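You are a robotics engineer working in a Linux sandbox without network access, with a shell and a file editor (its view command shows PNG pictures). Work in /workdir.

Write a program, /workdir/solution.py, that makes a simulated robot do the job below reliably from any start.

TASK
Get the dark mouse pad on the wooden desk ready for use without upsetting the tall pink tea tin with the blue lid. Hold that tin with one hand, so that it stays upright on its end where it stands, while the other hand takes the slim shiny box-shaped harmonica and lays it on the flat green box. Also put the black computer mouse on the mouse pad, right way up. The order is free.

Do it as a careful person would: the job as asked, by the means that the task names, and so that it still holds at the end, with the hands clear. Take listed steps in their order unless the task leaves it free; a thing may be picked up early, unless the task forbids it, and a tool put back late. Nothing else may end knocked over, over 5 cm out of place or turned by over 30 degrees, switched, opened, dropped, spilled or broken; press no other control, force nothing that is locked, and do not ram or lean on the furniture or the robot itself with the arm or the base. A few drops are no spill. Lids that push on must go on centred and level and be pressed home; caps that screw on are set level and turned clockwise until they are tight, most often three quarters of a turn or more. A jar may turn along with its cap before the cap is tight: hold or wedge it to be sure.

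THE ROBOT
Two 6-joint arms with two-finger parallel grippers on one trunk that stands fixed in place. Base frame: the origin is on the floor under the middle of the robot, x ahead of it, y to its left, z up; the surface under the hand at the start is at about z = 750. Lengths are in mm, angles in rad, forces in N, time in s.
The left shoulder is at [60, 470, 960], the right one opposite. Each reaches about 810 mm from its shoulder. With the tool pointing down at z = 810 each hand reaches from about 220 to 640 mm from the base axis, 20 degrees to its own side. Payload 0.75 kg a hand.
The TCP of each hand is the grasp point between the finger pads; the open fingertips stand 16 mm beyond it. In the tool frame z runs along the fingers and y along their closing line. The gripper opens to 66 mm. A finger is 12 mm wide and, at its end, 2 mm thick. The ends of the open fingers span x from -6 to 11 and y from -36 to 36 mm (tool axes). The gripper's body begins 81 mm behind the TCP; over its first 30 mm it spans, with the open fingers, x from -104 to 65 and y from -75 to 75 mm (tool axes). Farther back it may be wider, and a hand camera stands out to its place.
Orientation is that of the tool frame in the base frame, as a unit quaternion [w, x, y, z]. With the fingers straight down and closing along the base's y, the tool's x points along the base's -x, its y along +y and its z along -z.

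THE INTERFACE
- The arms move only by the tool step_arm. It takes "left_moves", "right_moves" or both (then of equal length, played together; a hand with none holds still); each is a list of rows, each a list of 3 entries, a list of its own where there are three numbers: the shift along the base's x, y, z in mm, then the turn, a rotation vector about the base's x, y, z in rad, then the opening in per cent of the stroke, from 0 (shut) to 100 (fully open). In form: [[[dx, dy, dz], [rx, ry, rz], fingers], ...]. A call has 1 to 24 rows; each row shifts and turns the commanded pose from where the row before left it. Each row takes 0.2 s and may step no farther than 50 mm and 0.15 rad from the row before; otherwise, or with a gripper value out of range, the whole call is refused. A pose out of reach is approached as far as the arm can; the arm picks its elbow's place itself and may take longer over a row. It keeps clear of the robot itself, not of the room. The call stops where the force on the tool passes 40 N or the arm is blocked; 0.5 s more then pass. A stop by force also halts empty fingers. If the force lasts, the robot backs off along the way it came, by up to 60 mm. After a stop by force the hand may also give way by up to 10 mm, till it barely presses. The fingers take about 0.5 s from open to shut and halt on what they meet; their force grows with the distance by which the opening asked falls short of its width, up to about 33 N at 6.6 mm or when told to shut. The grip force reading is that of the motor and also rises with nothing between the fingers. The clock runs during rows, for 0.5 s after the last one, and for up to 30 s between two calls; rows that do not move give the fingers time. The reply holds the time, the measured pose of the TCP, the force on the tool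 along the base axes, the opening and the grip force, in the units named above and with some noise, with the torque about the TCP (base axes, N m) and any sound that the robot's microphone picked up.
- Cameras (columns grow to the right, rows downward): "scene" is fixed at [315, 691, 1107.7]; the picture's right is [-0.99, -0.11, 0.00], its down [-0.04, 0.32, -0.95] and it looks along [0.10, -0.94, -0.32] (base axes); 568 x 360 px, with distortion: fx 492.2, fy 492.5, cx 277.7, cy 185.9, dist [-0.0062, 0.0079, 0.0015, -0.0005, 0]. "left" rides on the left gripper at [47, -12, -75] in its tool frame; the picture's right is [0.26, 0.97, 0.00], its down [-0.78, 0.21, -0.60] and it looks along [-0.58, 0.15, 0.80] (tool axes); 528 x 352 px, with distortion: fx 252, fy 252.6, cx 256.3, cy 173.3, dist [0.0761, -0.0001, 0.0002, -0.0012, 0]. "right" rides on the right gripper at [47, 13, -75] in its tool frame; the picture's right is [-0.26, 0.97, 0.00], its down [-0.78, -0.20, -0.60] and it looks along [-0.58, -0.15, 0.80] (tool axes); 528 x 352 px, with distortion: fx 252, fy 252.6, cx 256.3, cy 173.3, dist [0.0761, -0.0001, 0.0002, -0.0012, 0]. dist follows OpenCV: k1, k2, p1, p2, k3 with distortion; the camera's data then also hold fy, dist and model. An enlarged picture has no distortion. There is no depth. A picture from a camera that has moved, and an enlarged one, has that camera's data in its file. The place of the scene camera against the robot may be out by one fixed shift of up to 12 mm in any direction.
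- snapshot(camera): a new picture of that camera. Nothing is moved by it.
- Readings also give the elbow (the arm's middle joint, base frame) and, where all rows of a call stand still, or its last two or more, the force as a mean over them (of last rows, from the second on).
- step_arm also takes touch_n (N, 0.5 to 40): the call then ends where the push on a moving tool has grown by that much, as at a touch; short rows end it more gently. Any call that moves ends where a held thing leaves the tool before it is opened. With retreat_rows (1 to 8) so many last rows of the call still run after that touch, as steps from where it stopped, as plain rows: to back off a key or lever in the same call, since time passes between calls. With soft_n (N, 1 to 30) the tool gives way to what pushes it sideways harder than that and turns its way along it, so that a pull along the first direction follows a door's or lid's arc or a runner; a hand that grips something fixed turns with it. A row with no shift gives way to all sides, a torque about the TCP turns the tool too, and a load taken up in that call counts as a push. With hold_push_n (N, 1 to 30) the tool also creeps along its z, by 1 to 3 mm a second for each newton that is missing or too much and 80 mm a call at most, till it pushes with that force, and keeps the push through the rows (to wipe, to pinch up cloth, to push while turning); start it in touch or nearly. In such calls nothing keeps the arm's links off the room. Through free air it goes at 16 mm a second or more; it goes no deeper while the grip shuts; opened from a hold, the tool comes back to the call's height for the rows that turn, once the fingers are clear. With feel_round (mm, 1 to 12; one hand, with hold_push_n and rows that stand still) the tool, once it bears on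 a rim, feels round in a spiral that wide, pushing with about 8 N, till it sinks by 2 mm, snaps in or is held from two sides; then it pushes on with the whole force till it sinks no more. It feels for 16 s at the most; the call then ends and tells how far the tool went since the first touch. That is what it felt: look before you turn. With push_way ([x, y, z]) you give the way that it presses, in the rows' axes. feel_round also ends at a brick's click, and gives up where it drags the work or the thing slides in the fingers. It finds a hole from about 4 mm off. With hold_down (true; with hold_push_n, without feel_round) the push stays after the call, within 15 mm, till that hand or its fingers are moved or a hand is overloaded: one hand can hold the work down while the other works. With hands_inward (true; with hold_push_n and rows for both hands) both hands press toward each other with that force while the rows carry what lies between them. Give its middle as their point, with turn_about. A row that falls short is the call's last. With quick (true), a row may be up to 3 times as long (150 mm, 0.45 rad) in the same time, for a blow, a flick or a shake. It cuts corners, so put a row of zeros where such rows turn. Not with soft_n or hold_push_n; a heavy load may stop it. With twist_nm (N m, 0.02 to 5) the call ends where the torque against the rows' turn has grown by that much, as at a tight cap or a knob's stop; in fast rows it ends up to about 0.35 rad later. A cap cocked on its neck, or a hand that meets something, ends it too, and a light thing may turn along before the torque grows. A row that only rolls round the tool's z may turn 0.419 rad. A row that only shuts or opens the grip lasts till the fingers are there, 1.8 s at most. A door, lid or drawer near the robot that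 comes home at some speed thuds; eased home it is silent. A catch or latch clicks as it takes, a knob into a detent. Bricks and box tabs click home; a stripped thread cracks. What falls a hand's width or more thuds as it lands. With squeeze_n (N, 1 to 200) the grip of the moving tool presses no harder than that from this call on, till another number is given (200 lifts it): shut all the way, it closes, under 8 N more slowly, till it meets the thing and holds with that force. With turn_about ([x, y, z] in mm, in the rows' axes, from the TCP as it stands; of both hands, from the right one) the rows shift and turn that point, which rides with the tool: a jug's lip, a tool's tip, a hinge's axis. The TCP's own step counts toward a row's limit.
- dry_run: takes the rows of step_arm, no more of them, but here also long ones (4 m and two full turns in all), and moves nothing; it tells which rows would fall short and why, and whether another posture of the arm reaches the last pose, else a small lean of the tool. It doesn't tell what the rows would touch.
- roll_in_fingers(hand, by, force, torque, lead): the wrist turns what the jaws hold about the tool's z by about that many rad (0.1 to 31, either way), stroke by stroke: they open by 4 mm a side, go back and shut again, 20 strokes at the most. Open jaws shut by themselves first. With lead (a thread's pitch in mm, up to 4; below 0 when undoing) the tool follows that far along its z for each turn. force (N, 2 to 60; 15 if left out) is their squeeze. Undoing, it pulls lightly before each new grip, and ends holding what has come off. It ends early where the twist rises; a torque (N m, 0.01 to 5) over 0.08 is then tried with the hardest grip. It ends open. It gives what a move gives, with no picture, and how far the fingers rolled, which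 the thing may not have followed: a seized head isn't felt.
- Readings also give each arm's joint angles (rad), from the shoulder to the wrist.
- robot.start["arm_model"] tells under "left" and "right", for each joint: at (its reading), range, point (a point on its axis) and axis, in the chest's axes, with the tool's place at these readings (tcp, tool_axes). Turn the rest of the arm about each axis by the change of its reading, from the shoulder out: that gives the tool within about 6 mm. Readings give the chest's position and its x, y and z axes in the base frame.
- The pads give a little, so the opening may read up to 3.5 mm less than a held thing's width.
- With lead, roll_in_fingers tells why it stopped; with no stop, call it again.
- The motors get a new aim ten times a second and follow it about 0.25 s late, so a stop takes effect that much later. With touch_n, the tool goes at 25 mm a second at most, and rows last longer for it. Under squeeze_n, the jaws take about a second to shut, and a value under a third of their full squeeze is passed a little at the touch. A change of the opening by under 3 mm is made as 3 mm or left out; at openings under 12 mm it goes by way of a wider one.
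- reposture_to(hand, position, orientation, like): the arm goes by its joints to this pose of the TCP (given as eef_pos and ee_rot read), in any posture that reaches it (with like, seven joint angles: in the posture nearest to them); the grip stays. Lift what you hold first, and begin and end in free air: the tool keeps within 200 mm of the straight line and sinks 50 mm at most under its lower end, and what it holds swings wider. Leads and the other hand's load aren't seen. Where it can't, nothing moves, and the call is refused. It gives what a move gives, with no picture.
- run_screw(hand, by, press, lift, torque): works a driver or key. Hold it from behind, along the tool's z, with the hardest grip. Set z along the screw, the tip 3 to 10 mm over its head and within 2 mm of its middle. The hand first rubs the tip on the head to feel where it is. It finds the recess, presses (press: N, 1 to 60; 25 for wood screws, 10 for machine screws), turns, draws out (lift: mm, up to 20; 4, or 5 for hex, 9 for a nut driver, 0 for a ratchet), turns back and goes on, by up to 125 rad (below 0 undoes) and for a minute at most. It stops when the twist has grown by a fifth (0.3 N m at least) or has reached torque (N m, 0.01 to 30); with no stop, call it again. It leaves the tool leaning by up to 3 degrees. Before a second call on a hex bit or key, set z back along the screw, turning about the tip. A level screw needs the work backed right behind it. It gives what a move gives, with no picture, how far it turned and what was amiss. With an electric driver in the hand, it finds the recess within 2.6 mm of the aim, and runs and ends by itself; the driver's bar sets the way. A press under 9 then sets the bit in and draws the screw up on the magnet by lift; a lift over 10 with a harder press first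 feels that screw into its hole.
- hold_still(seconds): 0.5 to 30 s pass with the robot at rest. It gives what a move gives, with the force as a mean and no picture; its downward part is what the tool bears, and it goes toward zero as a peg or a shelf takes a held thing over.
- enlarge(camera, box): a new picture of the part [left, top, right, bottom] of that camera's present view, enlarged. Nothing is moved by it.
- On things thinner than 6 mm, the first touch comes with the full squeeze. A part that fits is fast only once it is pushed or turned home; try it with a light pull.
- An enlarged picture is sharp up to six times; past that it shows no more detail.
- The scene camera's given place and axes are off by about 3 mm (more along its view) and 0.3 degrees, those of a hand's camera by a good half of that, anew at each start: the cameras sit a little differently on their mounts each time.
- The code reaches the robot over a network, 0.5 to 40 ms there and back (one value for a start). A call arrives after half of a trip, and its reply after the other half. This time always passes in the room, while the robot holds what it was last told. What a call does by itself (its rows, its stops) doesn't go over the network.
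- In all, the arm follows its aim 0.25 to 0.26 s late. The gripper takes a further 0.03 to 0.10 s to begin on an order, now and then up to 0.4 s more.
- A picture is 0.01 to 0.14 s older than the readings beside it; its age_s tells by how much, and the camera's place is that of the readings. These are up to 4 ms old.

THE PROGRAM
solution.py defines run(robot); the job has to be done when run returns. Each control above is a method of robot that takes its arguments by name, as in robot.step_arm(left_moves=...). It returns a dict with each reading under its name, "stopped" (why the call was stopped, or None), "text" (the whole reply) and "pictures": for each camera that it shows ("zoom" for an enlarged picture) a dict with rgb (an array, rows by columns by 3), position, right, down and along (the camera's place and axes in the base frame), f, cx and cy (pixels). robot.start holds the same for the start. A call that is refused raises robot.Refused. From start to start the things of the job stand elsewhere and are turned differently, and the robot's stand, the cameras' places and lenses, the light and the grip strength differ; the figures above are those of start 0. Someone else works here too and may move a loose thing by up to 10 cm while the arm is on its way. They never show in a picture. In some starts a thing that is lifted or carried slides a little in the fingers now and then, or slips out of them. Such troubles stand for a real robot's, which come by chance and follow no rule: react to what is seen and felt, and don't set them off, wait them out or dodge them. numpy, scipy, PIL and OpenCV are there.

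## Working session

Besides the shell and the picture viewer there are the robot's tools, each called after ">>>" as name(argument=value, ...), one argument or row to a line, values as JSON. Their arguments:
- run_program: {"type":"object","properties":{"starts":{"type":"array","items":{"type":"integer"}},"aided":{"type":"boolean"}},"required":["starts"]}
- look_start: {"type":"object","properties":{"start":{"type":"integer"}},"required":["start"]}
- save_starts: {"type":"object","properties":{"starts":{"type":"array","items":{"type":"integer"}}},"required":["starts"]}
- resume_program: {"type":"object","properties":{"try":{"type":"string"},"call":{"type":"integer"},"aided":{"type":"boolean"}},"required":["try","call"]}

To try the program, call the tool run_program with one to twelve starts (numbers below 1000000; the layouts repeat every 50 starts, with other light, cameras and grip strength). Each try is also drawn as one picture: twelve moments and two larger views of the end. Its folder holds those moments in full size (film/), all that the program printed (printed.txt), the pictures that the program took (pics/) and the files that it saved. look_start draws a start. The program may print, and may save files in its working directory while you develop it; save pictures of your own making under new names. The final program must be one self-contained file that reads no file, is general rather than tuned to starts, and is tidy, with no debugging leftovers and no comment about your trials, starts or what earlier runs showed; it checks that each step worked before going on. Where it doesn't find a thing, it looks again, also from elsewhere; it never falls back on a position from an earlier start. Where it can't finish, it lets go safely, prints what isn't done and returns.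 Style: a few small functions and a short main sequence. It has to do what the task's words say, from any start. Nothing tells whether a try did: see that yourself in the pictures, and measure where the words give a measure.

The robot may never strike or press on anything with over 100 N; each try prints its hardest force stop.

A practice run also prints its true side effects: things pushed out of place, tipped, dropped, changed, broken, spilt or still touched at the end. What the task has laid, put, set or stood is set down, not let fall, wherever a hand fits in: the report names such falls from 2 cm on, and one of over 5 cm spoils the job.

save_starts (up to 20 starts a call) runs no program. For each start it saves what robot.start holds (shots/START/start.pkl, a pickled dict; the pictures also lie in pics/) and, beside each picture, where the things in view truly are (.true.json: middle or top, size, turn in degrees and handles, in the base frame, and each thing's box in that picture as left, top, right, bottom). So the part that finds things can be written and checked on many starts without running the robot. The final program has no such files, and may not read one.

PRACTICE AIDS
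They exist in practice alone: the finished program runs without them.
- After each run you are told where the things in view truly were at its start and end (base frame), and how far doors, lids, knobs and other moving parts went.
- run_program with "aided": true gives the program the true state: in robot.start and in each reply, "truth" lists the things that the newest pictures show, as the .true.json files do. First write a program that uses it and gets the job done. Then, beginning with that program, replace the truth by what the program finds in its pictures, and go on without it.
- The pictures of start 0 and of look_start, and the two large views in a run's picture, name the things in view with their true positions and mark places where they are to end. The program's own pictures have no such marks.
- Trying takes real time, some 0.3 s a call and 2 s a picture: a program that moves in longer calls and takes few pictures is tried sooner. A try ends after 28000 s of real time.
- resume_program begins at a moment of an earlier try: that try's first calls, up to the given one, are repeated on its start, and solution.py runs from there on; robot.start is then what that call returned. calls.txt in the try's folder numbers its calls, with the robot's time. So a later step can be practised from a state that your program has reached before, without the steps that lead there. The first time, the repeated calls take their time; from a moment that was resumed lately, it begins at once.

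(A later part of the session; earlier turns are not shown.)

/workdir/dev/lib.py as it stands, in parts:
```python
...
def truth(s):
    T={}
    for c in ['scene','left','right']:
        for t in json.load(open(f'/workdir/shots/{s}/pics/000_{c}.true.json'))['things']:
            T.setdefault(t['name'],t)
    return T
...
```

```bash
cd /workdir; cat runs/033_start48/notes.txt | cut -c1-220 | tail -70; cat dev/mo.py; cat dev/feas3.py; cat dev/need.py
```

```text
[3] pad [553.8   32.25 750.    -0.01] 0.42 0.71 1.02
[3] search tin [488.94 206.08 753.     0.87] [0.88, 0.9]
[8] search tin [483.24 202.21 753.     0.95] [0.8, 0.8]
[11] search tin [483.59 200.72 753.     0.95] [0.88, 0.55]
[11] search box [ 440.53 -115.6   750.      1.17] [0.85, 0.67]
[11] search mouse [ 592.92 -125.48  750.      1.74] [0.79, 0.68]
[11] search harmonica [504.31  24.21 753.     1.34] [0.83, 0.61]
[11] awkward 0.58
[11] tin grip [2.5  0.61 0.09 0.01] 0.06
[12] close tin [ 1.18  0.42  0.   -0.02] [1.18 0.36] 0.92 1.00
[12] pressed 7.06 [-1.25  0.15 -3.  ] [ 3.1  2.8 14.3] 55.1
[12] held [-0.86 -0.4  -2.78] [ 2.3  2.7 12.8] 54.3 8.2
[12] grasp harmonica 0.09 [-0.17 -0.42 -0.11 -0.1  -5.47] 0.57
[13] close harmonica [-1.57 -4.56  0.    0.01] [-0.35 -2.28] 0.76 1.00
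[13] down [-1.87 -1.1  -6.47] [-0.8  0.7  4.3]
[13] closed 28.6 19.8 -6.92
[13] carry [-0.34 -0.5  -2.41  0.06  0.63  0.07  0.14  0.07] 1.21
[13] set [-0.31 -1.89  0.77 -0.01  0.  ] [-1.3 -0.8  8.4] 27.5
[14] close box [-0.78  1.88  0.    0.01] [-0.7   1.57] 0.87 0.87
[15] close harmonica [-0.85  2.65  0.   -0.02] [-0.75  2.27] 0.79 1.00
[15] tin after [499.48 214.18 864.25] [-0.8  0.5 12.2] 54.3 7.6
[16] close tin [-1.68 -2.34  0.   -0.  ] [-1.35 -1.89] 0.83 0.52
[16] grasp mouse 0.68 [  0.78  -0.1   -0.15  -0.02 -12.  ] 1033.88
[16] shove (42, 70, array([-0.12,  0.71,  3.44, 22.13])) 21.09
[17] close mouse [-0.53  0.24  0.    0.03] [-0.53  0.21] 0.63 0.74
[18] close mouse [11.11  8.62  0.   -0.06] [11.05  8.67] 0.23 1.00
[20] search mouse [ 590.87 -125.49  750.      1.75] [0.74, 0.63, 0.37]
[20] grasp mouse 0.73 [  0.95  -0.07  -0.15   0.02 -12.39] 1049.27
[20] shove (42, 70, array([-0.12,  0.71,  0.02, 22.8 ])) 20.84
[21] close mouse [-2.68  9.25  0.    0.05] [-0.06  6.61] 0.61 0.24
[22] close mouse [17.01  5.18  0.   -0.16] [14.08  7.23] 0.24 1.00
[24] search mouse [ 591.46 -125.6   750.      1.74] [0.76, 0.61]
[24] grasp mouse 0.69 [  0.97  -0.09  -0.15  -0.01 -12.  ] 1028.06
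[24] shove (42, 70, array([-0.12,  0.69,  3.51, 22.09])) 20.68
[25] close mouse [0.24 0.49 0.   0.03] [0.24 0.43] 0.63 0.79
[26] close mouse [11.99 10.19  0.   -0.15] [11.96 10.21] 0.25 1.00
[28] search mouse [ 590.73 -126.14  750.      1.78] [0.79, 0.65]
[28] grasp mouse 0.68 [  1.    -0.06  -0.15   0.01 -12.37] 1004.63
[28] shove (42, 54, array([-0.13,  0.69,  0.14, 22.39])) 20.79
[29] close mouse [-0.84  0.22  0.   -0.  ] [-0.61  0.01] 0.66 0.24
[30] close mouse [13.55  7.5   0.   -0.09] [11.02  8.8 ] 0.25 1.00
[32] search mouse [ 591.27 -127.74  750.      1.77] [0.78, 0.61]
[32] grasp mouse 0.72 [ -0.17   0.03  -0.15  -0.02 -12.93] 1073.32
[32] shove (42, 54, array([-0.15,  0.66,  3.27, 22.8 ])) 20.84
[33] close mouse [-4.02  1.73  0.   -0.04] [-4.03  1.61] 0.66 0.61
[34] close mouse [17.72  4.67  0.   -0.28] [17.47  4.9 ] 0.57 1.00
[36] search mouse [ 582.88 -132.56  750.      1.98] [0.78, 0.6, 0.41, 0.32, 0.32]
[36] grasp mouse 0.72 [ -0.36   0.24  -0.15   0.02 -12.99] 592.69
[36] shove (42, 38, array([-0.19,  0.57, -2.91, 21.46])) 15.20
[37] close mouse [-3.04 -1.42  0.   -0.06] [-3.02 -1.22] 0.67 0.62
[38] close mouse [15.79  6.32  0.   -0.28] [15.58  6.53] 0.74 1.00
[40] search mouse [ 578.96 -137.24  750.      2.1 ] [0.78, 0.63]
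[40] grasp mouse 0.75 [ -0.37   0.44  -0.15   0.02 -12.05] 216.35
[40] shove (-42, -22, array([-0.74,  0.82,  2.1 , 18.22])) 12.64
[40] STOP right 709.00 stopped in row 7 (right hand): the force on the tool passed its limit at 40 N (the readings are from [ 4.1  4.9 -1.1] [ 0.8   0.96  1.06 -0.86  1.22 -0.95]
[41] close mouse [-2.31  0.83  0.   -0.03] [-2.03  0.99] 0.67 0.90
[42] close mouse [ 8.42  4.36  0.   -0.07] [7.59 4.33] 0.76 1.00
[42] grasp mouse 0.75 [  0.26   0.41  -0.15   0.02 -12.08] 454.83
[42] shove (42, 38, array([-0.25,  0.63,  3.5 , 22.04])) 12.26
[43] close mouse [ 1.49 -0.    0.    0.02] [1.48 0.07] 0.62 0.78
[44] close mouse [ 8.88 11.52  0.   -0.28] [ 8.93 11.47] 0.51 1.00
[46] search mouse [ 594.04 -127.73  750.      2.29] [0.75, 0.55, 0.38]
[46] grasp mouse 0.63 [  0.3    0.45  -0.15   0.02 -12.  ] 261.22
[46] shove (42, 22, array([-0.28,  0.64,  3.67, 22.8 ])) 12.29
[47] close mouse [ 0.26 -0.    0.    0.03] [0.25 0.01] 0.58 0.82
[48] close mouse [ 6.73  6.08  0.   -0.28] [6.73 6.08] 0.69 1.00
[48] grasp mouse 0.74 [  0.4    0.51  -0.15   0.02 -12.  ] 162.38
[48] shove (42, 22, array([-0.32,  0.66,  3.56, 22.73])) 11.61
[49] close mouse [-0.33  1.14  0.    0.02] [-0.25  0.9 ] 0.55 0.80
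[50] close mouse [ 5.98  1.15  0.   -0.15] [5.79 1.33] 0.68 1.00
"""low moves of the right hand near the mouse"""
import pickle,sys,numpy as np
np.set_printoptions(precision=2,suppress=True,linewidth=200)
S=pickle.load(open(f'../runs/{sys.argv[1]}/steps.pkl','rb')); a,b=map(int,sys.argv[2:4])
for s in S:
    R,p=s['pose']; T=s['truth'].get('wireless mouse')
    if s['side']=='right' and a<=s['views']<=b and p[2]<830 and T:
        tip=p+R@[5,0,16]; c=np.array(T[0]); y=np.radians(T[1]+90); own=(tip-c)[:2]@np.array([[np.cos(y),-np.sin(y)],[np.sin(y),np.cos(y)]])
        print(s['views'],'%.0f'%s['t'],'tip',tip.round(),'own',own.round(),'w %.0f'%s['r']['right_grip_width'],'mouse',c.round(),T[1],T[2],'F',np.round(s['r']['right_wrist_force']),[k for k in s['truth'] if 'button' in k or 'wheel' in k])
import sys,numpy as np,types,time,cv2; sys.path.insert(0,'/workdir')
import solution as S
from solution import *
from lib import load,truth,padxy,STARTS
from feas2 import places_of
S.note=lambda *a:None
def setq(arm,q): arm.reading={arm.side+'_joint angles':np.insert(q*JOINT_SIGNS[arm.side],2,0)}
def desk_of(n):
    d=Desk(types.SimpleNamespace(start=load(n))); d.places=places_of(truth(n),padxy(n)); d.places['room']=d.places['pad']
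    setq(d.left,REST['left']); setq(d.right,REST['right']); return d
def one(n):
    d=desk_of(n); out={}
    c=plan_grasp(d,'harmonica',d.places['harmonica'])[1]
    if c>12:
        b=best_push(d,d.left,'harmonica',0,hardship(c)); print(n,'awkward',c,b)
        if b:
            S.note=print; v=plan_tin_grip(d,d.right,REST['left']); setq(d.right,joints_for('right',*tin_grip(d.places['tin'],v)))
            b=best_push(d,d.left,'harmonica',0,hardship(c)); S.note=lambda *a:None
            if b: d.places['harmonica']=pushed('harmonica',d.places['harmonica'],*b[:2])
            setq(d.right,REST['right'])
    v=plan_grasp(d,'harmonica',d.places['harmonica'])[0]
    v=plan_tin_grip(d,d.left,joints_for('right',*grasp_pose('harmonica',d.places['harmonica'],v,20))); setq(d.left,joints_for('left',*tin_grip(d.places['tin'],v)))
    for name in ('harmonica','mouse'):
        out[name]=[dict(d.places),[]]
        for _ in range(4):
            pitch=least_pitch(d,name); v,c=plan_grasp(d,name,d.places[name],pitch); out[name][1].append(c)
            if c<7: break
            best=best_push(d,d.right,name,pitch,hardship(c))
            if not best: break
            tot=plan_push(d,d.right,name,*best[:2],99)[1]
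            out[name][1].append((tot,best)); d.places[name]=pushed(name,d.places[name],*best[:2])
        if name=='harmonica': setq(d.left,REST['left']); d.places['harmonica']=d.places['box']+(0,0,11,.785)
    return n,out
def top(P,name,w,label):
    im=np.full((300,330,3),255,np.uint8); px=lambda X:np.int32(np.c_[(300-X[:,1])/2,(800-X[:,0])/2])
    for lo,hi in BLOCKS: cv2.polylines(im,[px(placed(np.array([[lo[0],lo[1],0],[lo[0],hi[1],0],[hi[0],hi[1],0],[hi[0],lo[1],0]]),P['room']))],True,(160,160,160))
    for k,at in P.items():
        if k!='room': cv2.polylines(im,[cv2.convexHull(px(placed(SHAPE[k],at)))],True,(0,0,0))
    cv2.circle(im,tuple(px(placed(np.array([[40.,0,0]]),P[name]))[0]),2,(0,0,0),-1)
    at=P[name]
    for tot,b in w:
        for s in (0,1):
            R,p=push_pose(name,at,*b,s); cv2.polylines(im,[px(np.array([p+R@FINGERTIP,p-100*R[:,2]]))],False,(0,0,255))
        at=pushed(name,at,*b[:2]); cv2.polylines(im,[cv2.convexHull(px(placed(SHAPE[name],at)))],True,(255,0,0))
    cv2.putText(im,label,(2,295),0,.45,(0,120,0)); return im
if __name__=='__main__':
    import multiprocessing as mp; from mont import mont; ims=[]
    with mp.Pool(2) as pool:
        for n,out in pool.imap(one,list(map(int,sys.argv[1:])) or STARTS):
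            for name,(P,L) in out.items():
                if L[0]>7:
                    print(n,name[:3],*['%.0f'%x if np.isscalar(x) else '(%.0f: %d %.0f lean %.2f h %.0f)'%(x[0],*x[1][:2],x[1][2][1],x[1][2][3]) for x in L])
                    if len(L)!=3 or L[-1]>12: ims.append(top(P,name,L[1::2],'%d %s'%(n,name)))
    if ims: mont(ims[:10],'m1.png',cols=5,w=330,h=300)
"""least roll needed for a grasp, per layout"""
from feas3 import *
def why(arm,q,places,opening):
    B=arm_balls(opening); C=ball_centres(arm.side,q,B); o={}
    for k in places:
        if k not in('room','pad'): o[k[:3]]=(thing_distance(C,k,places[k])-B[:,4]).min()
    o['room']=(room_distance(C,{'room':places['room']})-B[:,4]).min(); o['desk']=(C[...,:-12,2]-B[:-12,4]).min()-747
    Bo=arm_balls(66); Co=ball_centres(arm.other.side,arm.other.joints(),Bo); o['arm']=(length(C[...,None,:]-Co)-B[:,4,None]-Bo[:,4]).min()-15
    return ' '.join('%s %.0f'%kv for kv in o.items() if kv[1]<16)+' q3 %.2f'%q[...,2].min()
def one(n):
    d=desk_of(n); out=[]
    for name in ('harmonica','mouse'):
        low,high,usual=[list(x) for x in GRASPS[name]]; res=[]
        for roll in (.15,.3,.45,.6):
            low[2],high[2]=-roll,roll; usual[2]=.6
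            if name=='mouse': low[4],high[4],low[3],high[3]=-24,-16,-.15,.15
            keep=GRASPS[name]; GRASPS[name]=(low,high,usual); v,c=plan_grasp(d,name,d.places[name]); GRASPS[name]=keep; res.append(c)
            if c<6: break
        if len(res)>1:
            q=np.stack([joints_for('right',*grasp_pose(name,d.places[name],v,*a)) for a in ((0,0),(30,0),(25,50))])
            at=d.places[name]; out.append('%2d %s r %.0f rel yaw %.0f'%(n,name[:3],length(at[:2]-SHOULDER['right'][:2]),np.degrees(at[3]-np.arctan2(at[1]+470,at[0]-60))%360)+' costs '+' '.join('%.0f'%c for c in res)+' v '+str(v)+' '+why(d.right,q,d.without(name),OPENING[name]))
        d.places['harmonica']=d.places['box']+(0,0,11,.785)
    return out
if __name__=='__main__':
    import multiprocessing as mp
    with mp.Pool(2) as pool:
        for o in pool.imap(one,list(map(int,sys.argv[1:])) or STARTS):
            for l in o: print(l,flush=True)
```

>>> save_starts(
  starts=[40,41,42,43,44,45,46,47,48,49],
)

```text
shots/40: start.pkl, pics/000_scene.true.json, pics/000_right.true.json, pics/000_left.true.json
shots/41: start.pkl, pics/000_scene.true.json, pics/000_right.true.json, pics/000_left.true.json
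shots/42: start.pkl, pics/000_scene.true.json, pics/000_right.true.json, pics/000_left.true.json
shots/43: start.pkl, pics/000_scene.true.json, pics/000_right.true.json, pics/000_left.true.json
shots/44: start.pkl, pics/000_scene.true.json, pics/000_right.true.json, pics/000_left.true.json
shots/45: start.pkl, pics/000_scene.true.json, pics/000_right.true.json, pics/000_left.true.json
shots/46: start.pkl, pics/000_scene.true.json, pics/000_right.true.json, pics/000_left.true.json
shots/47: start.pkl, pics/000_scene.true.json, pics/000_right.true.json, pics/000_left.true.json
shots/48: start.pkl, pics/000_scene.true.json, pics/000_right.true.json, pics/000_left.true.json
shots/49: start.pkl, pics/000_scene.true.json, pics/000_right.true.json, pics/000_left.true.json
```

```bash
cd /workdir/dev; export OMP_NUM_THREADS=1 OPENBLAS_NUM_THREADS=1; cat lib.py | head -40; python mo.py 033_start48 16 50 | cut -c1-200; nproc
```

```text
import pickle,json,os,cv2,numpy as np
def load(s): return pickle.load(open(f'/workdir/shots/{s}/start.pkl','rb'))
def truth(s):
    T={}
    for c in ['scene','left','right']:
        for t in json.load(open(f'/workdir/shots/{s}/pics/000_{c}.true.json'))['things']:
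            T.setdefault(t['name'],t)
    return T
PADS={1:(505,91),12:(555,91),36:(505,141),37:(555,91),39:(505,91)}
def padxy(s):
    t=truth(s).get('mouse pad')
    if t is None: return np.array(PADS[s],float)
    return np.array(t.get('top',t.get('centre'))[:2])
STARTS=sorted(int(x) for x in os.listdir('/workdir/shots'))
def bright(rgb,g=0.5):
    return (255*(rgb/255.)**g).astype(np.uint8)[:,:,::-1].copy()
def proj(p,X):
    X=np.atleast_2d(X)-p['position']
    R=np.array([p['right'],p['down'],p['along']])
    c=X@R.T
    x,y=c[:,0]/c[:,2],c[:,1]/c[:,2]
    d=p.get('dist')
    if d is not None:
        k1,k2,p1,p2,k3=d; r2=x*x+y*y; k=1+k1*r2+k2*r2*r2+k3*r2**3
        x,y=x*k+2*p1*x*y+p2*(r2+2*x*x),y*k+p1*(r2+2*y*y)+2*p2*x*y
    return np.c_[p['f']*x+p['cx'],p.get('fy',p['f'])*y+p['cy']],c[:,2]
def ray(p,uv):
    K=np.array([[p['f'],0,p['cx']],[0,p.get('fy',p['f']),p['cy']],[0,0,1]])
    n=cv2.undistortPoints(np.array(uv,float).reshape(-1,1,2),K,np.array(p.get('dist',np.zeros(5)),float)).reshape(-1,2)
    R=np.array([p['right'],p['down'],p['along']])
    d=np.c_[n,np.ones(len(n))]@R
    return d/np.linalg.norm(d,axis=1)[:,None]
def grid(im,k,step=50):
    im=im.copy()
    for x in range(0,im.shape[1]//k,step):
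        cv2.line(im,(x*k,0),(x*k,8),(0,255,255),1); cv2.putText(im,str(x),(x*k+2,18),0,0.35,(0,255,255),1)
    for y in range(0,im.shape[0]//k,step):
        cv2.line(im,(0,y*k),(8,y*k),(0,255,255),1); cv2.putText(im,str(y),(10,y*k+4),0,0.35,(0,255,255),1)
    return im
16 237 tip [620. -75. 821.] own [ 44. -32.] w 66 mouse [ 596. -124.  769.] 10.0 0 F [21. 23. -4.] []
17 243 tip [622. -78. 805.] own [ 41. -33.] w 0 mouse [ 596. -124.  769.] 10.0 0 F [2. 3. 5.] []
17 245 tip [621. -80. 770.] own [ 39. -32.] w 0 mouse [ 596. -124.  769.] 10.0 0 F [-9. -9.  6.] []
17 247 tip [621. -78. 769.] own [ 41. -33.] w 0 mouse [ 596. -124.  769.] 10.0 0 F [-6. -7.  4.] []
17 248 tip [622. -77. 773.] own [ 42. -34.] w 0 mouse [ 596. -124.  769.] 10.0 0 F [-17. -18.   4.] []
17 268 tip [ 548. -101.  777.] own [32. 43.] w 0 mouse [ 596. -124.  769.] 11.0 0 F [-14. -16.   5.] ['scroll wheel']
17 269 tip [ 548. -102.  777.] own [31. 43.] w 0 mouse [ 596. -124.  769.] 11.0 0 F [-13. -15.   5.] ['scroll wheel']
17 270 tip [ 548. -101.  777.] own [31. 42.] w 0 mouse [ 596. -124.  769.] 11.0 0 F [-11. -13.   5.] ['scroll wheel']
20 309 tip [610. -84. 789.] own [ 36. -22.] w 66 mouse [ 596. -124.  769.] 11.0 0 F [-22. -22.   5.] ['scroll wheel']
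20 312 tip [618. -76. 813.] own [ 43. -31.] w 66 mouse [ 596. -124.  769.] 11.0 0 F [-12. -11.  -5.] ['scroll wheel']
21 317 tip [615. -74. 807.] own [ 46. -28.] w 0 mouse [ 596. -124.  769.] 11.0 0 F [3. 2. 4.] ['scroll wheel']
21 319 tip [612. -74. 769.] own [ 47. -25.] w 0 mouse [ 596. -124.  769.] 11.0 0 F [-19. -20.   5.] ['scroll wheel']
21 322 tip [615. -68. 773.] own [ 51. -29.] w 0 mouse [ 596. -124.  769.] 11.0 0 F [-23. -25.   4.] ['scroll wheel']
21 342 tip [544. -97. 779.] own [36. 46.] w 0 mouse [ 596. -124.  769.] 11.0 0 F [-14. -17.   4.] ['scroll wheel']
21 343 tip [545. -98. 779.] own [36. 45.] w 0 mouse [ 596. -124.  769.] 11.0 0 F [-13. -15.   4.] ['scroll wheel']
21 344 tip [545. -98. 779.] own [36. 45.] w 0 mouse [ 596. -124.  769.] 11.0 0 F [-12. -14.   4.] ['scroll wheel']
24 392 tip [616. -81. 806.] own [ 39. -28.] w 66 mouse [ 596. -124.  769.] 11.0 0 F [-19. -18.   4.] ['scroll wheel']
24 396 tip [624. -77. 816.] own [ 40. -36.] w 66 mouse [ 596. -124.  769.] 11.0 0 F [-24. -23.   3.] ['scroll wheel']
25 400 tip [624. -77. 815.] own [ 41. -36.] w 0 mouse [ 596. -124.  769.] 11.0 0 F [-2. -1.  3.] ['scroll wheel']
25 401 tip [622. -78. 809.] own [ 40. -35.] w 0 mouse [ 596. -124.  769.] 11.0 0 F [12. 13.  1.] ['scroll wheel']
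25 403 tip [620. -79. 776.] own [ 40. -33.] w 0 mouse [ 596. -124.  769.] 11.0 0 F [7. 8. 3.] ['scroll wheel']
25 404 tip [620. -79. 768.] own [ 40. -32.] w 0 mouse [ 596. -124.  769.] 11.0 0 F [-20. -22.   5.] ['scroll wheel']
25 406 tip [621. -76. 771.] own [ 42. -34.] w 0 mouse [ 596. -124.  769.] 11.0 0 F [-22. -24.   5.] ['scroll wheel']
25 426 tip [ 547. -103.  778.] own [32. 40.] w 0 mouse [ 594. -125.  769.] 13.0 0 F [-13. -16.   4.] ['scroll wheel']
25 426 tip [ 547. -103.  778.] own [32. 40.] w 0 mouse [ 594. -125.  769.] 13.0 0 F [-13. -14.   4.] ['scroll wheel']
25 428 tip [ 548. -103.  778.] own [32. 40.] w 0 mouse [ 594. -125.  769.] 13.0 0 F [-12. -13.   4.] ['scroll wheel']
28 464 tip [608. -82. 805.] own [ 39. -23.] w 66 mouse [ 594. -125.  769.] 13.0 0 F [-1. -0.  4.] ['scroll wheel']
29 472 tip [614. -78. 806.] own [ 41. -30.] w 0 mouse [ 594. -125.  769.] 13.0 0 F [11. 12.  2.] ['scroll wheel']
29 474 tip [614. -79. 777.] own [ 40. -30.] w 0 mouse [ 594. -125.  769.] 13.0 0 F [6. 6. 4.] ['scroll wheel']
29 475 tip [613. -81. 769.] own [ 39. -28.] w 0 mouse [ 594. -125.  769.] 13.0 0 F [-15. -16.   6.] ['scroll wheel']
29 478 tip [616. -77. 772.] own [ 42. -32.] w 0 mouse [ 594. -125.  769.] 13.0 0 F [-10. -10.   3.] ['scroll wheel']
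29 494 tip [556. -92. 777.] own [41. 29.] w 0 mouse [ 594. -125.  769.] 13.0 0 F [-15. -18.   4.] ['scroll wheel']
29 495 tip [558. -93. 778.] own [40. 28.] w 0 mouse [ 594. -125.  769.] 13.0 0 F [-13. -15.   4.] ['scroll wheel']
29 496 tip [558. -92. 778.] own [40. 28.] w 0 mouse [ 594. -125.  769.] 13.0 0 F [-13. -14.   4.] ['scroll wheel']
32 547 tip [610. -83. 806.] own [ 38. -25.] w 66 mouse [ 594. -125.  769.] 13.0 0 F [-2. -3.  4.] ['scroll wheel']
32 550 tip [618. -79. 819.] own [ 40. -34.] w 66 mouse [ 594. -125.  769.] 13.0 0 F [-24. -24.   2.] ['scroll wheel']
33 554 tip [619. -79. 820.] own [ 39. -35.] w 0 mouse [ 594. -125.  769.] 13.0 0 F [-24. -23.   2.] ['scroll wheel']
33 556 tip [617. -82. 809.] own [ 37. -32.] w 0 mouse [ 594. -125.  769.] 13.0 0 F [14. 14.  0.] ['scroll wheel']
33 558 tip [614. -81. 774.] own [ 38. -29.] w 0 mouse [ 594. -125.  769.] 13.0 0 F [-2. -4.  6.] ['scroll wheel']
33 559 tip [615. -80. 769.] own [ 40. -31.] w 0 mouse [ 594. -125.  769.] 13.0 0 F [-24. -25.   5.] ['scroll wheel']
33 561 tip [617. -77. 776.] own [ 42. -33.] w 0 mouse [ 594. -125.  769.] 13.0 0 F [-3. -5. -6.] ['scroll wheel']
33 563 tip [615. -78. 772.] own [ 41. -31.] w 0 mouse [ 594. -125.  769.] 13.0 0 F [26. 26. -9.] ['scroll wheel']
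33 578 tip [556. -93. 775.] own [49. 12.] w 0 mouse [ 587. -132.  769.] 24.0 0 F [-15. -16.   3.] ['scroll wheel']
33 578 tip [556. -93. 775.] own [48. 13.] w 0 mouse [ 587. -132.  769.] 24.0 0 F [-15. -16.   4.] ['scroll wheel']
33 580 tip [556. -93. 775.] own [48. 12.] w 0 mouse [ 587. -132.  769.] 24.0 0 F [-13. -16.   4.] ['scroll wheel']
36 628 tip [592. -85. 804.] own [ 41. -24.] w 66 mouse [ 587. -132.  769.] 24.0 0 F [-12. -10.   4.] ['scroll wheel']
36 631 tip [600. -81. 814.] own [ 41. -33.] w 66 mouse [ 587. -132.  769.] 24.0 0 F [-25. -24.   2.] ['scroll wheel']
37 635 tip [600. -81. 814.] own [ 41. -33.] w 0 mouse [ 587. -132.  769.] 24.0 0 F [3. 4. 2.] ['scroll wheel']
37 636 tip [601. -80. 814.] own [ 41. -34.] w 0 mouse [ 587. -132.  769.] 24.0 0 F [23. 24. -4.] ['scroll wheel']
37 638 tip [597. -83. 803.] own [ 40. -29.] w 0 mouse [ 587. -132.  769.] 24.0 0 F [24. 26. -4.] ['scroll wheel']
37 640 tip [597. -87. 770.] own [ 37. -29.] w 0 mouse [ 586. -132.  769.] 25.0 0 F [-10.  -9.   6.] ['scroll wheel']
37 643 tip [600. -84. 770.] own [ 38. -33.] w 0 mouse [ 586. -132.  769.] 25.0 0 F [-24. -24.   4.] ['scroll wheel']
37 656 tip [557. -96. 774.] own [47.  1.] w 0 mouse [ 583. -136.  769.] 31.0 0 F [-18. -19.   3.] ['scroll wheel']
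37 656 tip [558. -96. 775.] own [47.  1.] w 0 mouse [ 583. -136.  769.] 31.0 0 F [-16. -18.   4.] ['scroll wheel']
37 658 tip [558. -96. 773.] own [47.  1.] w 0 mouse [ 583. -136.  769.] 31.0 0 F [-14. -16.   3.] ['scroll wheel']
40 705 tip [ 562. -182.  807.] own [-28.  42.] w 64 mouse [ 583. -136.  769.] 31.0 0 F [-6.  4.  7.] ['scroll wheel']
40 707 tip [ 562. -182.  808.] own [-29.  42.] w 65 mouse [ 583. -136.  769.] 31.0 0 F [ 14.  34. -10.] ['scroll wheel']
40 709 tip [ 561. -181.  807.] own [-27.  42.] w 66 mouse [ 583. -136.  769.] 31.0 0 F [ 4.  5. -1.] ['scroll wheel']
41 713 tip [ 561. -182.  807.] own [-28.  42.] w 0 mouse [ 583. -136.  769.] 31.0 0 F [ 3.  3. -1.] ['scroll wheel']
41 714 tip [ 565. -192.  801.] own [-39.  44.] w 0 mouse [ 583. -136.  769.] 31.0 0 F [18. 20. -8.] ['scroll wheel']
41 717 tip [ 564. -197.  768.] own [-43.  48.] w 0 mouse [ 583. -136.  769.] 31.0 0 F [-4. -3.  5.] ['scroll wheel']
41 719 tip [ 566. -195.  766.] own [-42.  44.] w 0 mouse [ 583. -136.  769.] 31.0 0 F [-16. -18.   6.] ['scroll wheel']
41 720 tip [ 567. -194.  767.] own [-41.  43.] w 0 mouse [ 583. -136.  769.] 31.0 0 F [-10. -12.  -0.] ['scroll wheel']
41 729 tip [ 588. -182.  771.] own [-38.  44.] w 0 mouse [ 598. -125.  769.] 39.0 0 F [ 22.  22. -10.] ['scroll wheel']
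41 730 tip [ 589. -182.  772.] own [-38.  43.] w 0 mouse [ 598. -125.  769.] 39.0 0 F [21. 22. -9.] ['scroll wheel']
41 731 tip [ 588. -182.  771.] own [-38.  44.] w 0 mouse [ 598. -125.  769.] 39.0 0 F [19. 19. -9.] ['scroll wheel']
41 734 tip [ 590. -181.  819.] own [-38.  41.] w 0 mouse [ 598. -125.  769.] 39.0 0 F [ 9.  8. -8.] ['scroll wheel']
41 735 tip [ 589. -181.  821.] own [-38.  42.] w 66 mouse [ 598. -125.  769.] 39.0 0 F [12. 14. -7.] ['scroll wheel']
42 761 tip [585. -71. 816.] own [ 50. -24.] w 66 mouse [ 598. -125.  769.] 39.0 0 F [0. 2. 4.] ['scroll wheel']
43 765 tip [585. -72. 812.] own [ 49. -23.] w 0 mouse [ 598. -125.  769.] 39.0 0 F [1. 3. 2.] ['scroll wheel']
43 767 tip [592. -73. 807.] own [ 44. -28.] w 0 mouse [ 598. -125.  769.] 39.0 0 F [-22. -25.   2.] ['scroll wheel']
43 769 tip [591. -73. 772.] own [ 45. -28.] w 0 mouse [ 598. -125.  769.] 39.0 0 F [-18. -20.   5.] ['scroll wheel']
43 784 tip [562. -99. 777.] own [45.  9.] w 0 mouse [ 598. -127.  769.] 41.0 0 F [-16. -18.   5.] ['scroll wheel']
43 784 tip [562. -99. 776.] own [45.  9.] w 0 mouse [ 598. -127.  769.] 41.0 0 F [-15. -17.   4.] ['scroll wheel']
43 786 tip [562. -98. 777.] own [45.  8.] w 0 mouse [ 598. -127.  769.] 41.0 0 F [-12. -15.   4.] ['scroll wheel']
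46 832 tip [587. -77. 818.] own [ 45. -25.] w 66 mouse [ 598. -127.  769.] 41.0 0 F [0. 2. 5.] ['scroll wheel']
47 836 tip [588. -78. 814.] own [ 44. -25.] w 0 mouse [ 598. -127.  769.] 41.0 0 F [-22. -24.   2.] ['scroll wheel']
47 839 tip [589. -74. 808.] own [ 46. -28.] w 0 mouse [ 598. -127.  769.] 41.0 0 F [-20. -22.   2.] ['scroll wheel']
47 841 tip [590. -75. 777.] own [ 45. -28.] w 0 mouse [ 598. -127.  769.] 41.0 0 F [5. 6. 5.] ['scroll wheel']
47 842 tip [588. -77. 769.] own [ 44. -28.] w 0 mouse [ 597. -128.  769.] 42.0 0 F [-14. -15.   5.] ['scroll wheel']
47 845 tip [591. -75. 772.] own [ 43. -31.] w 0 mouse [ 597. -128.  769.] 42.0 0 F [-22. -24.   4.] ['scroll wheel']
47 856 tip [570. -90. 776.] own [47. -5.] w 0 mouse [ 597. -128.  769.] 42.0 0 F [-17. -21.   3.] ['scroll wheel']
47 857 tip [570. -89. 777.] own [47. -6.] w 0 mouse [ 597. -128.  769.] 42.0 0 F [-16. -19.   4.] ['scroll wheel']
47 858 tip [570. -89. 777.] own [47. -6.] w 0 mouse [ 597. -128.  769.] 42.0 0 F [-16. -17.   4.] ['scroll wheel']
48 887 tip [584. -76. 815.] own [ 48. -25.] w 66 mouse [ 597. -128.  769.] 42.0 0 F [2. 4. 4.] ['scroll wheel']
49 891 tip [585. -76. 815.] own [ 47. -26.] w 0 mouse [ 597. -128.  769.] 42.0 0 F [ 9. 11.  1.] ['scroll wheel']
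49 892 tip [588. -75. 808.] own [ 45. -29.] w 0 mouse [ 597. -128.  769.] 42.0 0 F [-24. -25.   2.] ['scroll wheel']
49 894 tip [590. -77. 777.] own [ 42. -28.] w 0 mouse [ 597. -128.  769.] 42.0 0 F [-4. -4.  5.] ['scroll wheel']
49 895 tip [589. -79. 770.] own [ 42. -29.] w 0 mouse [ 597. -129.  769.] 44.0 0 F [-22. -23.   6.] ['scroll wheel']
49 897 tip [591. -77. 770.] own [ 42. -32.] w 0 mouse [ 597. -129.  769.] 44.0 0 F [-12. -15.   4.] ['scroll wheel']
49 899 tip [590. -74. 777.] own [ 45. -33.] w 0 mouse [ 597. -129.  769.] 44.0 0 F [-5. -6. -5.] ['scroll wheel']
49 911 tip [568. -93. 773.] own [ 48. -12.] w 0 mouse [ 596. -134.  769.] 49.0 0 F [-18. -21.   6.] ['scroll wheel', 'second mouse button']
49 912 tip [568. -93. 773.] own [ 48. -12.] w 0 mouse [ 596. -134.  769.] 49.0 0 F [-16. -18.   4.] ['scroll wheel', 'second mouse button']
49 913 tip [568. -93. 773.] own [ 48. -13.] w 0 mouse [ 596. -134.  769.] 49.0 0 F [-15. -18.   5.] ['scroll wheel', 'second mouse button']
1
```

```bash
cd /workdir/dev; export OMP_NUM_THREADS=1 OPENBLAS_NUM_THREADS=1; cat ../src/w5_drag.py; cat feas2.py | head -20; python - <<'E'
from lib import *
for n in range(40,50):
    T=truth(n); print(n,[ (k[:8],np.round(T[k].get('centre',T[k].get('top')))[:2].tolist(),T[k].get('yaw')) for k in ('mouse pad','wireless mouse','green string box','tea tin','harmonica') if k in T])
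E
```

```text
def run(robot):
    desk = Desk(robot); desk.survey(); arm = desk.right
    desk.left.travel(REST['left'], desk.places)
    def T():
        m = [t for t in arm.reading['truth'] if t['name'] == {'mouse': 'wireless mouse'}.get(name, name)]
        return np.array([*m[0]['centre'], m[0]['yaw'], m[0]['tilt']]) if m else np.zeros(5)
    def B(): return ' '.join('%s=%.1f' % (t['name'].replace('mouse', '').replace('button', '').strip(), t['now']) for t in arm.reading['truth'] if abs(t.get('now', 0)) > .05)
    def D(a, b): d = a - b; d[3] = (d[3] + 180) % 360 - 180; return d.round()
    for name, along, across, depth, shift, twist in TRIALS:
        place = desk.places[name]; shift = np.r_[shift, 0.]; top = SHAPE[name][np.abs(SHAPE[name][:, 0] - along) < 9 + 50 * (name != 'mouse'), 2].max()
        def pose(w, share=0, up=0, back=0):
            R = rot(2, share * twist) @ aimed(*w.T)
            return in_view(R, placed(np.array([along, across, top + 3 + up]), place) + share * shift - R @ FINGERTIP, back)
        def cost(w):
            poses = [pose(w, *s) for s in ((0, 15, 45), (0, 15), (0,), (.5,), (1,))]; R, p = poses[0]
            sight = apply(np.swapaxes(R, 1, 2), place[:3] - p) - desk.right.mount[1]
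            return (crowding(arm, np.stack([joints_for('right', *x) for x in poses]), desk.without(name), 14, opening=0) + w[:, 1]**2
                    + 20 * np.maximum(.93 - sight @ desk.right.mount[0][:, 2] / length(sight), 0))
        w, c = optimise(cost, [-1.5, 0, -4], [2, 1.1, 4])
        if c > 12: note('SKIP', name, c); continue
        if not approach(desk, name, pose(w, 0, 15, 45)):
            desk.find_again(name, arm); continue
        place = desk.places[name]; t0 = T()
        arm.grip(0, squeeze_n=10)
        arm.settle(*pose(w, 0, 18), 3); arm.settle(*pose(w, 0, 6), 2.5, 6)
        sunk = arm.press(6 + depth); t1, f1, (R, p) = T(), arm.read('wrist_force'), arm.pose()
        path = [joints_for('right', rot(2, s * twist) @ R, p + R @ FINGERTIP + s * shift - rot(2, s * twist) @ R @ FINGERTIP) for s in np.linspace(0, 1, 8)[1:]]
        q = densely(np.vstack([arm.joints(), *path]), .002) - arm.error[:6]; q[:, 1] += arm.lead
        RR, pp = tool_pose('right', q[np.linspace(0, len(q) - 1, 12).astype(int)])
        arm.step([(pp[k + 1] - pp[k], turn_between(RR[k], RR[k + 1])) for k in range(11)] + [STILL] * 2)
        t2, b2, f2 = T(), B(), arm.read('wrist_force'); R2, p2 = arm.pose()
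        back_off(arm, 0); arm.grip(STROKE); arm.settle(*in_view(*arm.pose(), 30), 8); View(arm)
        note('TRY', name[:3], along, across, depth, shift[:2], twist, 'lean %.2f c %.0f' % (w[1], c), 'sunk %.0f' % sunk, 'Fz', f1[2], D(t1, t0), '| tip', (p2 + R2 @ FINGERTIP - p - R @ FINGERTIP).round(), D(t2, t1), b2, 'F', f2, '|', D(T(), t2))
        d = D(T(), t0); desk.places[name] = desk.places[name] + (d[0], d[1], 0, np.radians(d[3]))
        if T()[4] > 20: note('TIPPED'); return
TRIALS = [('mouse', -22, 0, 8, (-45, -10), 0), ('mouse', -22, 0, 14, (-35, 0), 0), ('mouse', -22, 0, 14, (50, 0), 0), ('mouse', -22, 0, 20, (-45, 0), 0), ('mouse', -22, 0, 14, (0, 0), -.5),
          ('mouse', -38, 0, 14, (20, 0), 0), ('harmonica', 0, 0, 12, (-30, -20), 0), ('harmonica', 0, 0, 20, (-20, -20), 0), ('harmonica', 0, 0, 14, (0, 0), .5), ('harmonica', 35, 0, 14, (-20, -20), 0)]
import sys,time; sys.path.insert(0,'/workdir/src')
from p1_geometry import *
from lib import truth,padxy,STARTS
np.set_printoptions(precision=2,suppress=True,linewidth=200)
def places_of(T,pad):
    g=lambda n,z,d=0: np.r_[T[n]['centre'][:2],z,np.radians(T[n]['yaw']+d)]
    return {'pad':np.r_[pad,750,np.radians(.8)],'tin':g('tea tin',753),'harmonica':g('harmonica',753),'box':g('green string box',750),'mouse':g('wireless mouse',750,90)}
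def clear(side,q,places,w):
    B=arm_balls(w); P=ball_centres(side,q,B); d=room_distance(P,places)-B[:,4]
    fl=(P[...,:-12,2]-753-B[:-12,4]).min(-1)
    lim=np.minimum(q-JOINT_LOW,JOINT_HIGH-q).min(-1)
    return np.minimum(d.min(-1),fl+6),lim
def grasp(name,places,roll,skew,along,w):
    at=places[name]; rest={k:v for k,v in places.items() if k!=name}
    def pose(v):
        R=rot(2,at[3]+v[:,3])@rot(0,v[:,2])@rot(1,v[:,1])@rot(2,np.pi*(v[:,0]>0))@DOWN
        tip=placed(np.c_[v[:,4],0*v[:,4],4+(w/2+2)*np.abs(np.sin(v[:,2]))+6*np.abs(np.sin(v[:,1]))],at)
        return R,tip-R@FINGERTIP
    def parts(v):
        R,p=pose(v); q=joints_for('right',R,np.stack([p,p+40*UP])) if 0 else np.stack([joints_for('right',R,p+h*UP) for h in (0,45)])
40 [('mouse pa', [505.0, 141.0], -90.0), ('wireless', [515.0, -97.0], -139.0), ('green st', [360.0, -122.0], 157.0), ('tea tin', [559.0, 211.0], 86.0), ('harmonic', [534.0, 75.0], 31.0)]
41 [('mouse pa', [555.0, 41.0], -90.0), ('wireless', [551.0, -216.0], -7.0), ('green st', [385.0, -189.0], -168.0), ('tea tin', [564.0, 109.0], 100.0), ('harmonic', [532.0, -2.0], -123.0)]
42 [('wireless', [574.0, -220.0], 100.0), ('green st', [376.0, -205.0], -111.0), ('tea tin', [566.0, 130.0], -149.0), ('harmonic', [526.0, -49.0], -167.0)]
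43 [('mouse pa', [555.0, 41.0], -90.0), ('wireless', [498.0, -196.0], 5.0), ('green st', [378.0, -202.0], 99.0), ('tea tin', [577.0, 92.0], 36.0), ('harmonic', [586.0, -36.0], 163.0)]
44 [('mouse pa', [505.0, 91.0], -90.0), ('wireless', [471.0, -178.0], -57.0), ('green st', [325.0, -180.0], -172.0), ('tea tin', [418.0, 147.0], -150.0), ('harmonic', [442.0, 39.0], -23.0)]
45 [('mouse pa', [555.0, 141.0], -90.0), ('wireless', [565.0, -134.0], -106.0), ('green st', [416.0, -108.0], -179.0), ('tea tin', [620.0, 174.0], 66.0), ('harmonic', [498.0, 101.0], 28.0)]
46 [('mouse pa', [555.0, 141.0], -90.0), ('wireless', [608.0, -111.0], 3.0), ('green st', [402.0, -116.0], -31.0), ('tea tin', [588.0, 194.0], 172.0), ('harmonic', [477.0, 23.0], 97.0)]
47 [('mouse pa', [505.0, 91.0], -90.0), ('wireless', [514.0, -163.0], -178.0), ('green st', [353.0, -158.0], 100.0), ('tea tin', [561.0, 156.0], 59.0), ('harmonic', [457.0, 41.0], -176.0)]
48 [('mouse pa', [555.0, 141.0], -90.0), ('wireless', [596.0, -124.0], 10.0), ('green st', [444.0, -114.0], -23.0), ('tea tin', [485.0, 201.0], -36.0), ('harmonic', [507.0, 25.0], -103.0)]
49 [('mouse pa', [505.0, 91.0], -90.0), ('wireless', [497.0, -174.0], 106.0), ('green st', [337.0, -179.0], -6.0), ('tea tin', [491.0, 166.0], 107.0), ('harmonic', [557.0, 28.0], 5.0)]
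```

```bash
cd /workdir/dev; export OMP_NUM_THREADS=1 OPENBLAS_NUM_THREADS=1; grep -h "TRY\|SKIP" ../runs/*/notes.txt | cut -c1-220 | head -40; sed -i 's/PADS={1:/PADS={42:(555,41),1:/' lib.py; python - <<'E'
import json
from lib import *
T=truth(42); print({k:(v.get('centre',v.get('top'))) for k,v in T.items()})
E
grep -h "pad" ../runs/032_start42/*.txt | head -5
```

```text
[11] TRY -19 0 20 flip 1 pitch -0.14 off [ 1. -1. -0.] close 61.6 [0. 0. 0.]  lift 25 61.6 [-1. -1. 26.  0.  1.] 
[13] TRY -19 6 20 flip 1 pitch -0.14 off [ 1. -0. -1.] close 58.9 [-1.  1. -1.]  lift 24 58.3 [-3. -5. 15. -1. 14.] 
[15] TRY -12 0 20 flip 1 pitch -0.15 off [ 0.  1. -2.] close 61.8 [0. 0. 0.]  lift 37 19.2 [ 2. -6.  0. -3.  0.] 
[17] TRY -4 0 20 flip 1 pitch -0.26 off [-0. -1. -2.] close 60.8 [0. 0. 0.]  lift 25 60.8 [-1. -1. 25.  0.  0.] 
[19] TRY 4 0 20 flip 1 pitch -0.31 off [-1. -1. -1.] close 59.7 [0. 0. 0.] back=0.5 lift 24 59.7 [-1. -1. 24.  0.  1.] back=0.5
[21] TRY 36 0 20 flip 1 pitch -0.46 off [-0. -0. -1.] close 52.9 [-3.  2.  2.] forward=0.1 lift 25 52.4 [ 2.  5. 14.  1. 13.] 
[23] TRY -24 6 20 flip 1 pitch -0.17 off [ 0. -1.  1.] close 58.3 [0. 1. 0.]  lift 25 7.3 [ 7. -2.  0. -8.  0.] 
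[25] TRY 42 0 20 flip 1 pitch -0.47 off [ 1. -2.  0.] close 50.8 [-4.  6.  8.] main=0.3 lift 29 48.9 [ 3.  7. 15. -4. 15.] 
[27] TRY -19 12 20 flip 0 pitch -0.21 off [ 1. -1. -0.] close 50.5 [ -3.  -1. -11.]  lift 14 7.0 [  2. -10.   0.  10.   0.] 
[29] TRY -19 0 5 flip 1 pitch -0.21 off [-0. -1. -0.] close 62.1 [-1.  0.  0.]  lift 27 61.8 [-2. -6. 19.  0. 20.] 
[31] TRY 32 0 8 flip 0 pitch -0.52 off [-2.  2.  2.] close 55.1 [0. 1. 0.] forward=0.2 lift 28 33.2 [-3.  3.  0. -1. -1.] 
[33] TRY -24 3 5 flip 1 pitch -0.21 off [-0.  0. -2.] close 61.0 [ 1. -1.  0.]  lift 20 50.2 [-2. -2.  0. -1.  0.] 
[35] TRY -24 0 20 flip 1 pitch -0.23 off [-1.  0.  0.] close 61.0 [1. 0. 0.]  lift 31 13.0 [ -1. -10.   0.  -4.  -1.] 
[37] TRY 36 0 200 flip 1 pitch -0.54 off [ 1. -1. -1.] close 51.8 [-3.  4.  4.] forward=0.3 lift 27 51.6 [ 1.  1. 26. -1.  1.] forward=0.2
[39] TRY -21 3 200 flip 1 pitch -0.26 off [0. 1. 0.] close 59.7 [1. 1. 0.]  lift 24 59.7 [-1. -1. 23.  0.  1.] 
[11] TRY -19 4 200 flip 0 pitch 0.57 off [ 0.4  1.2 -3.2] 0.2 close 61.8 [-2.  1.  0.]  lift 22 61.6 [-1.  1. 20. -2.  3.] 
[13] TRY -14 4 200 flip 0 pitch 0.53 off [-1.   0.2 -3.7] 0.3 close 61.6 [0. 0. 0.]  lift 18 61.4 [-2.  0. 19. -1.  0.] 
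[15] TRY -10 4 200 flip 0 pitch 0.51 off [ 2.5 -4.2 -2.8] -1.3 close 59.7 [3. 1. 2.]  lift 4 59.5 [-5. -6.  3. -1.  3.] 
[17] TRY -19 4 20 flip 0 pitch 0.58 off [-0.6  0.9 -3.9] 0.3 close 61.9 [1. 1. 0.]  lift 25 61.9 [ 1.  3. 25. -1.  1.] 
[19] TRY -14 4 20 flip 0 pitch 0.52 off [ 4.2 -5.8 -1.4] -1.5 close 60.0 [2. 1. 2.]  lift 5 59.9 [-4. -4.  5. -1.  2.] 
[21] TRY -10 4 20 flip 0 pitch 0.53 off [ 0.1 -0.5 -3.4] -0.3 close 61.8 [1. 1. 0.]  lift 22 61.8 [ 0.  0. 23.  0.  0.] 
[23] TRY -6 4 20 flip 0 pitch 0.51 off [-0.2 -0.6 -4. ] 0.0 close 59.7 [2. 0. 0.] back=0.1 lift 25 58.5 [ 2.  2. 22.  0.  4.] 
[25] TRY -23 4 200 flip 0 pitch 0.55 off [ 4.2 -7.1  0.2] -2.1 close 61.0 [2. 0. 1.]  lift 5 61.0 [-5. -5.  4.  0.  2.] 
[27] TRY -14 8 12 flip 0 pitch 0.53 off [-0.6  1.4 -3.4] -0.0 close 61.9 [-1.  0. -1.]  lift 20 61.0 [ 0.  5. 14. -1. 14.] 
[29] TRY -14 2 200 flip 0 pitch 0.55 off [ 2.8 -1.5  0.5] -1.2 close 59.1 [2. 1. 1.] back=0.1 lift 16 58.7 [-1. -1. 15.  0.  2.] 
[31] TRY -6 4 200 flip 0 pitch 0.51 off [ 0.2  0.9 -3.8] 0.3 close 59.9 [ 0.  1. -1.]  lift 22 59.9 [ 0.  0. 22.  0.  1.] 
[33] TRY -17 8 200 flip 0 pitch 0.54 off [-0.6  0.2 -4.4] 0.5 close 61.8 [1. 0. 0.]  lift 22 61.6 [ 1.  2. 21.  0.  0.] 
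[11] TRY -19 4 200 flip 1 pitch -0.14 off [ 0.9 -0.8 -0.9] 0.3 close 61.6 [-1.  0.  1.]  lift 35 0.0 [   2.   -5.    0. -355.    0.] 
[13] TRY -14 4 200 flip 1 pitch -0.15 off [-4.8  5.9 -0.1] -1.8 close 61.8 [1. 0. 0.]  lift 7 59.9 [  -6.   -9.    2. -357.    3.] 
[15] TRY -10 4 200 flip 1 pitch -0.17 off [-6.   5.5 -0.2] -1.5 close 61.3 [ 2.  0. -2.]  lift 7 60.5 [-6. -5.  0.  0.  0.] 
[17] TRY -19 4 20 flip 1 pitch -0.18 off [-2.1  0.8 -1. ] 0.0 close 61.6 [0. 0. 0.]  lift 32 12.2 [   0.  -12.    0. -356.    0.] 
[19] TRY -14 4 20 flip 1 pitch -0.27 off [-2.9  0.5 -0.7] -0.4 close 61.6 [1. 1. 0.]  lift 17 61.3 [-3. -3. 17. -1.  1.] 
[21] TRY -10 4 20 flip 1 pitch -0.31 off [ 0.1  0.8 -0.6] -0.2 close 62.1 [1. 0. 0.]  lift 24 62.1 [ 1. -1. 24. -1.  0.] 
[23] TRY -6 4 20 flip 1 pitch -0.20 off [ 0.4 -0.2 -1.5] 0.2 close 61.6 [0. 1. 0.]  lift 24 61.3 [ 0. -2. 25.  0.  0.] 
[25] TRY -23 4 200 flip 1 pitch -0.09 off [-4.4  4.5 -0.1] -1.3 close 60.5 [ 2. -1. -1.]  lift 7 59.7 [-5. -7.  4.  2.  4.] 
[27] TRY -14 8 12 flip 1 pitch -0.17 off [-1.8  0.2 -1. ] 0.1 close 62.1 [1. 1. 0.]  lift 17 61.8 [-3. -8. 12. -1. 13.] 
[29] TRY -14 2 200 flip 1 pitch -0.18 off [ 1.  -0.1 -1.2] 0.1 close 61.8 [-1.  0.  0.]  lift 22 61.8 [-2. -2. 23.  0.  1.] 
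[31] TRY -6 4 200 flip 1 pitch -0.20 off [ 0.6 -1.1 -0.9] 0.1 close 61.3 [-1.  0.  0.]  lift 22 61.3 [ 0.  1. 21.  0.  0.] 
[33] TRY -17 8 200 flip 1 pitch -0.12 off [-0.9  0.5 -1. ] 0.0 close 61.6 [0. 0. 0.]  lift 18 61.6 [-2. -3. 18.  0.  0.] 
[9] SKIP mouse -0.20 43.84
{'tea tin': [566.0, 130.0, 809.0], 'harmonica': [526.0, -49.0, 763.0], 'green string box': [376.0, -205.0, 755.0], 'wireless mouse': [574.0, -220.0, 769.0], 'computer glass door': [542.0, -307.0, 958.0], 'toy robot': [413.0, -331.0, 820.0], 'mobile phone': [386.0, 680.0, 754.0], 'orange usb stick': [374.0, 755.0, 754.0], 'tuner power button': [413.0, 786.0, 768.0], 'green string box flap': [375.0, -205.0, 761.0], 'string winder head': [495.0, 714.0, 757.0], 'guitar tuner': [430.0, 820.0, 758.0], 'upper case fan': [455.0, -510.0, 986.0], 'furry clip microphone': [567.0, 480.0, 1009.0], 'boom upper link': [533.0, 446.0, 945.0], 'boom upper arm': [518.0, 430.0, 965.0]}
```

```bash
cd /workdir/dev; export OMP_NUM_THREADS=1 OPENBLAS_NUM_THREADS=1; time python feas3.py 46 48 45 41 43; ls ../runs/033_start48 ../runs/033_start48/film
```

```text
46 mou 1231 (31: 42 70 lean 0.85 h 23) 2
48 mou 1154 (21: 42 54 lean 0.71 h 23) 2
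../runs/033_start48:
calls.txt
film
film.png
log.pkl
notes.txt
pics
printed.txt
solution.py
state.pkl
steps.pkl

../runs/033_start48/film:
00_0s.png
01_30s.png
02_64s.png
03_98s.png
04_126s.png
05_166s.png
06_243s.png
07_328s.png
08_411s.png
09_543s.png
10_761s.png
11_934s.png
real	0m48.348s
user	1m16.502s
sys	0m11.466s
```

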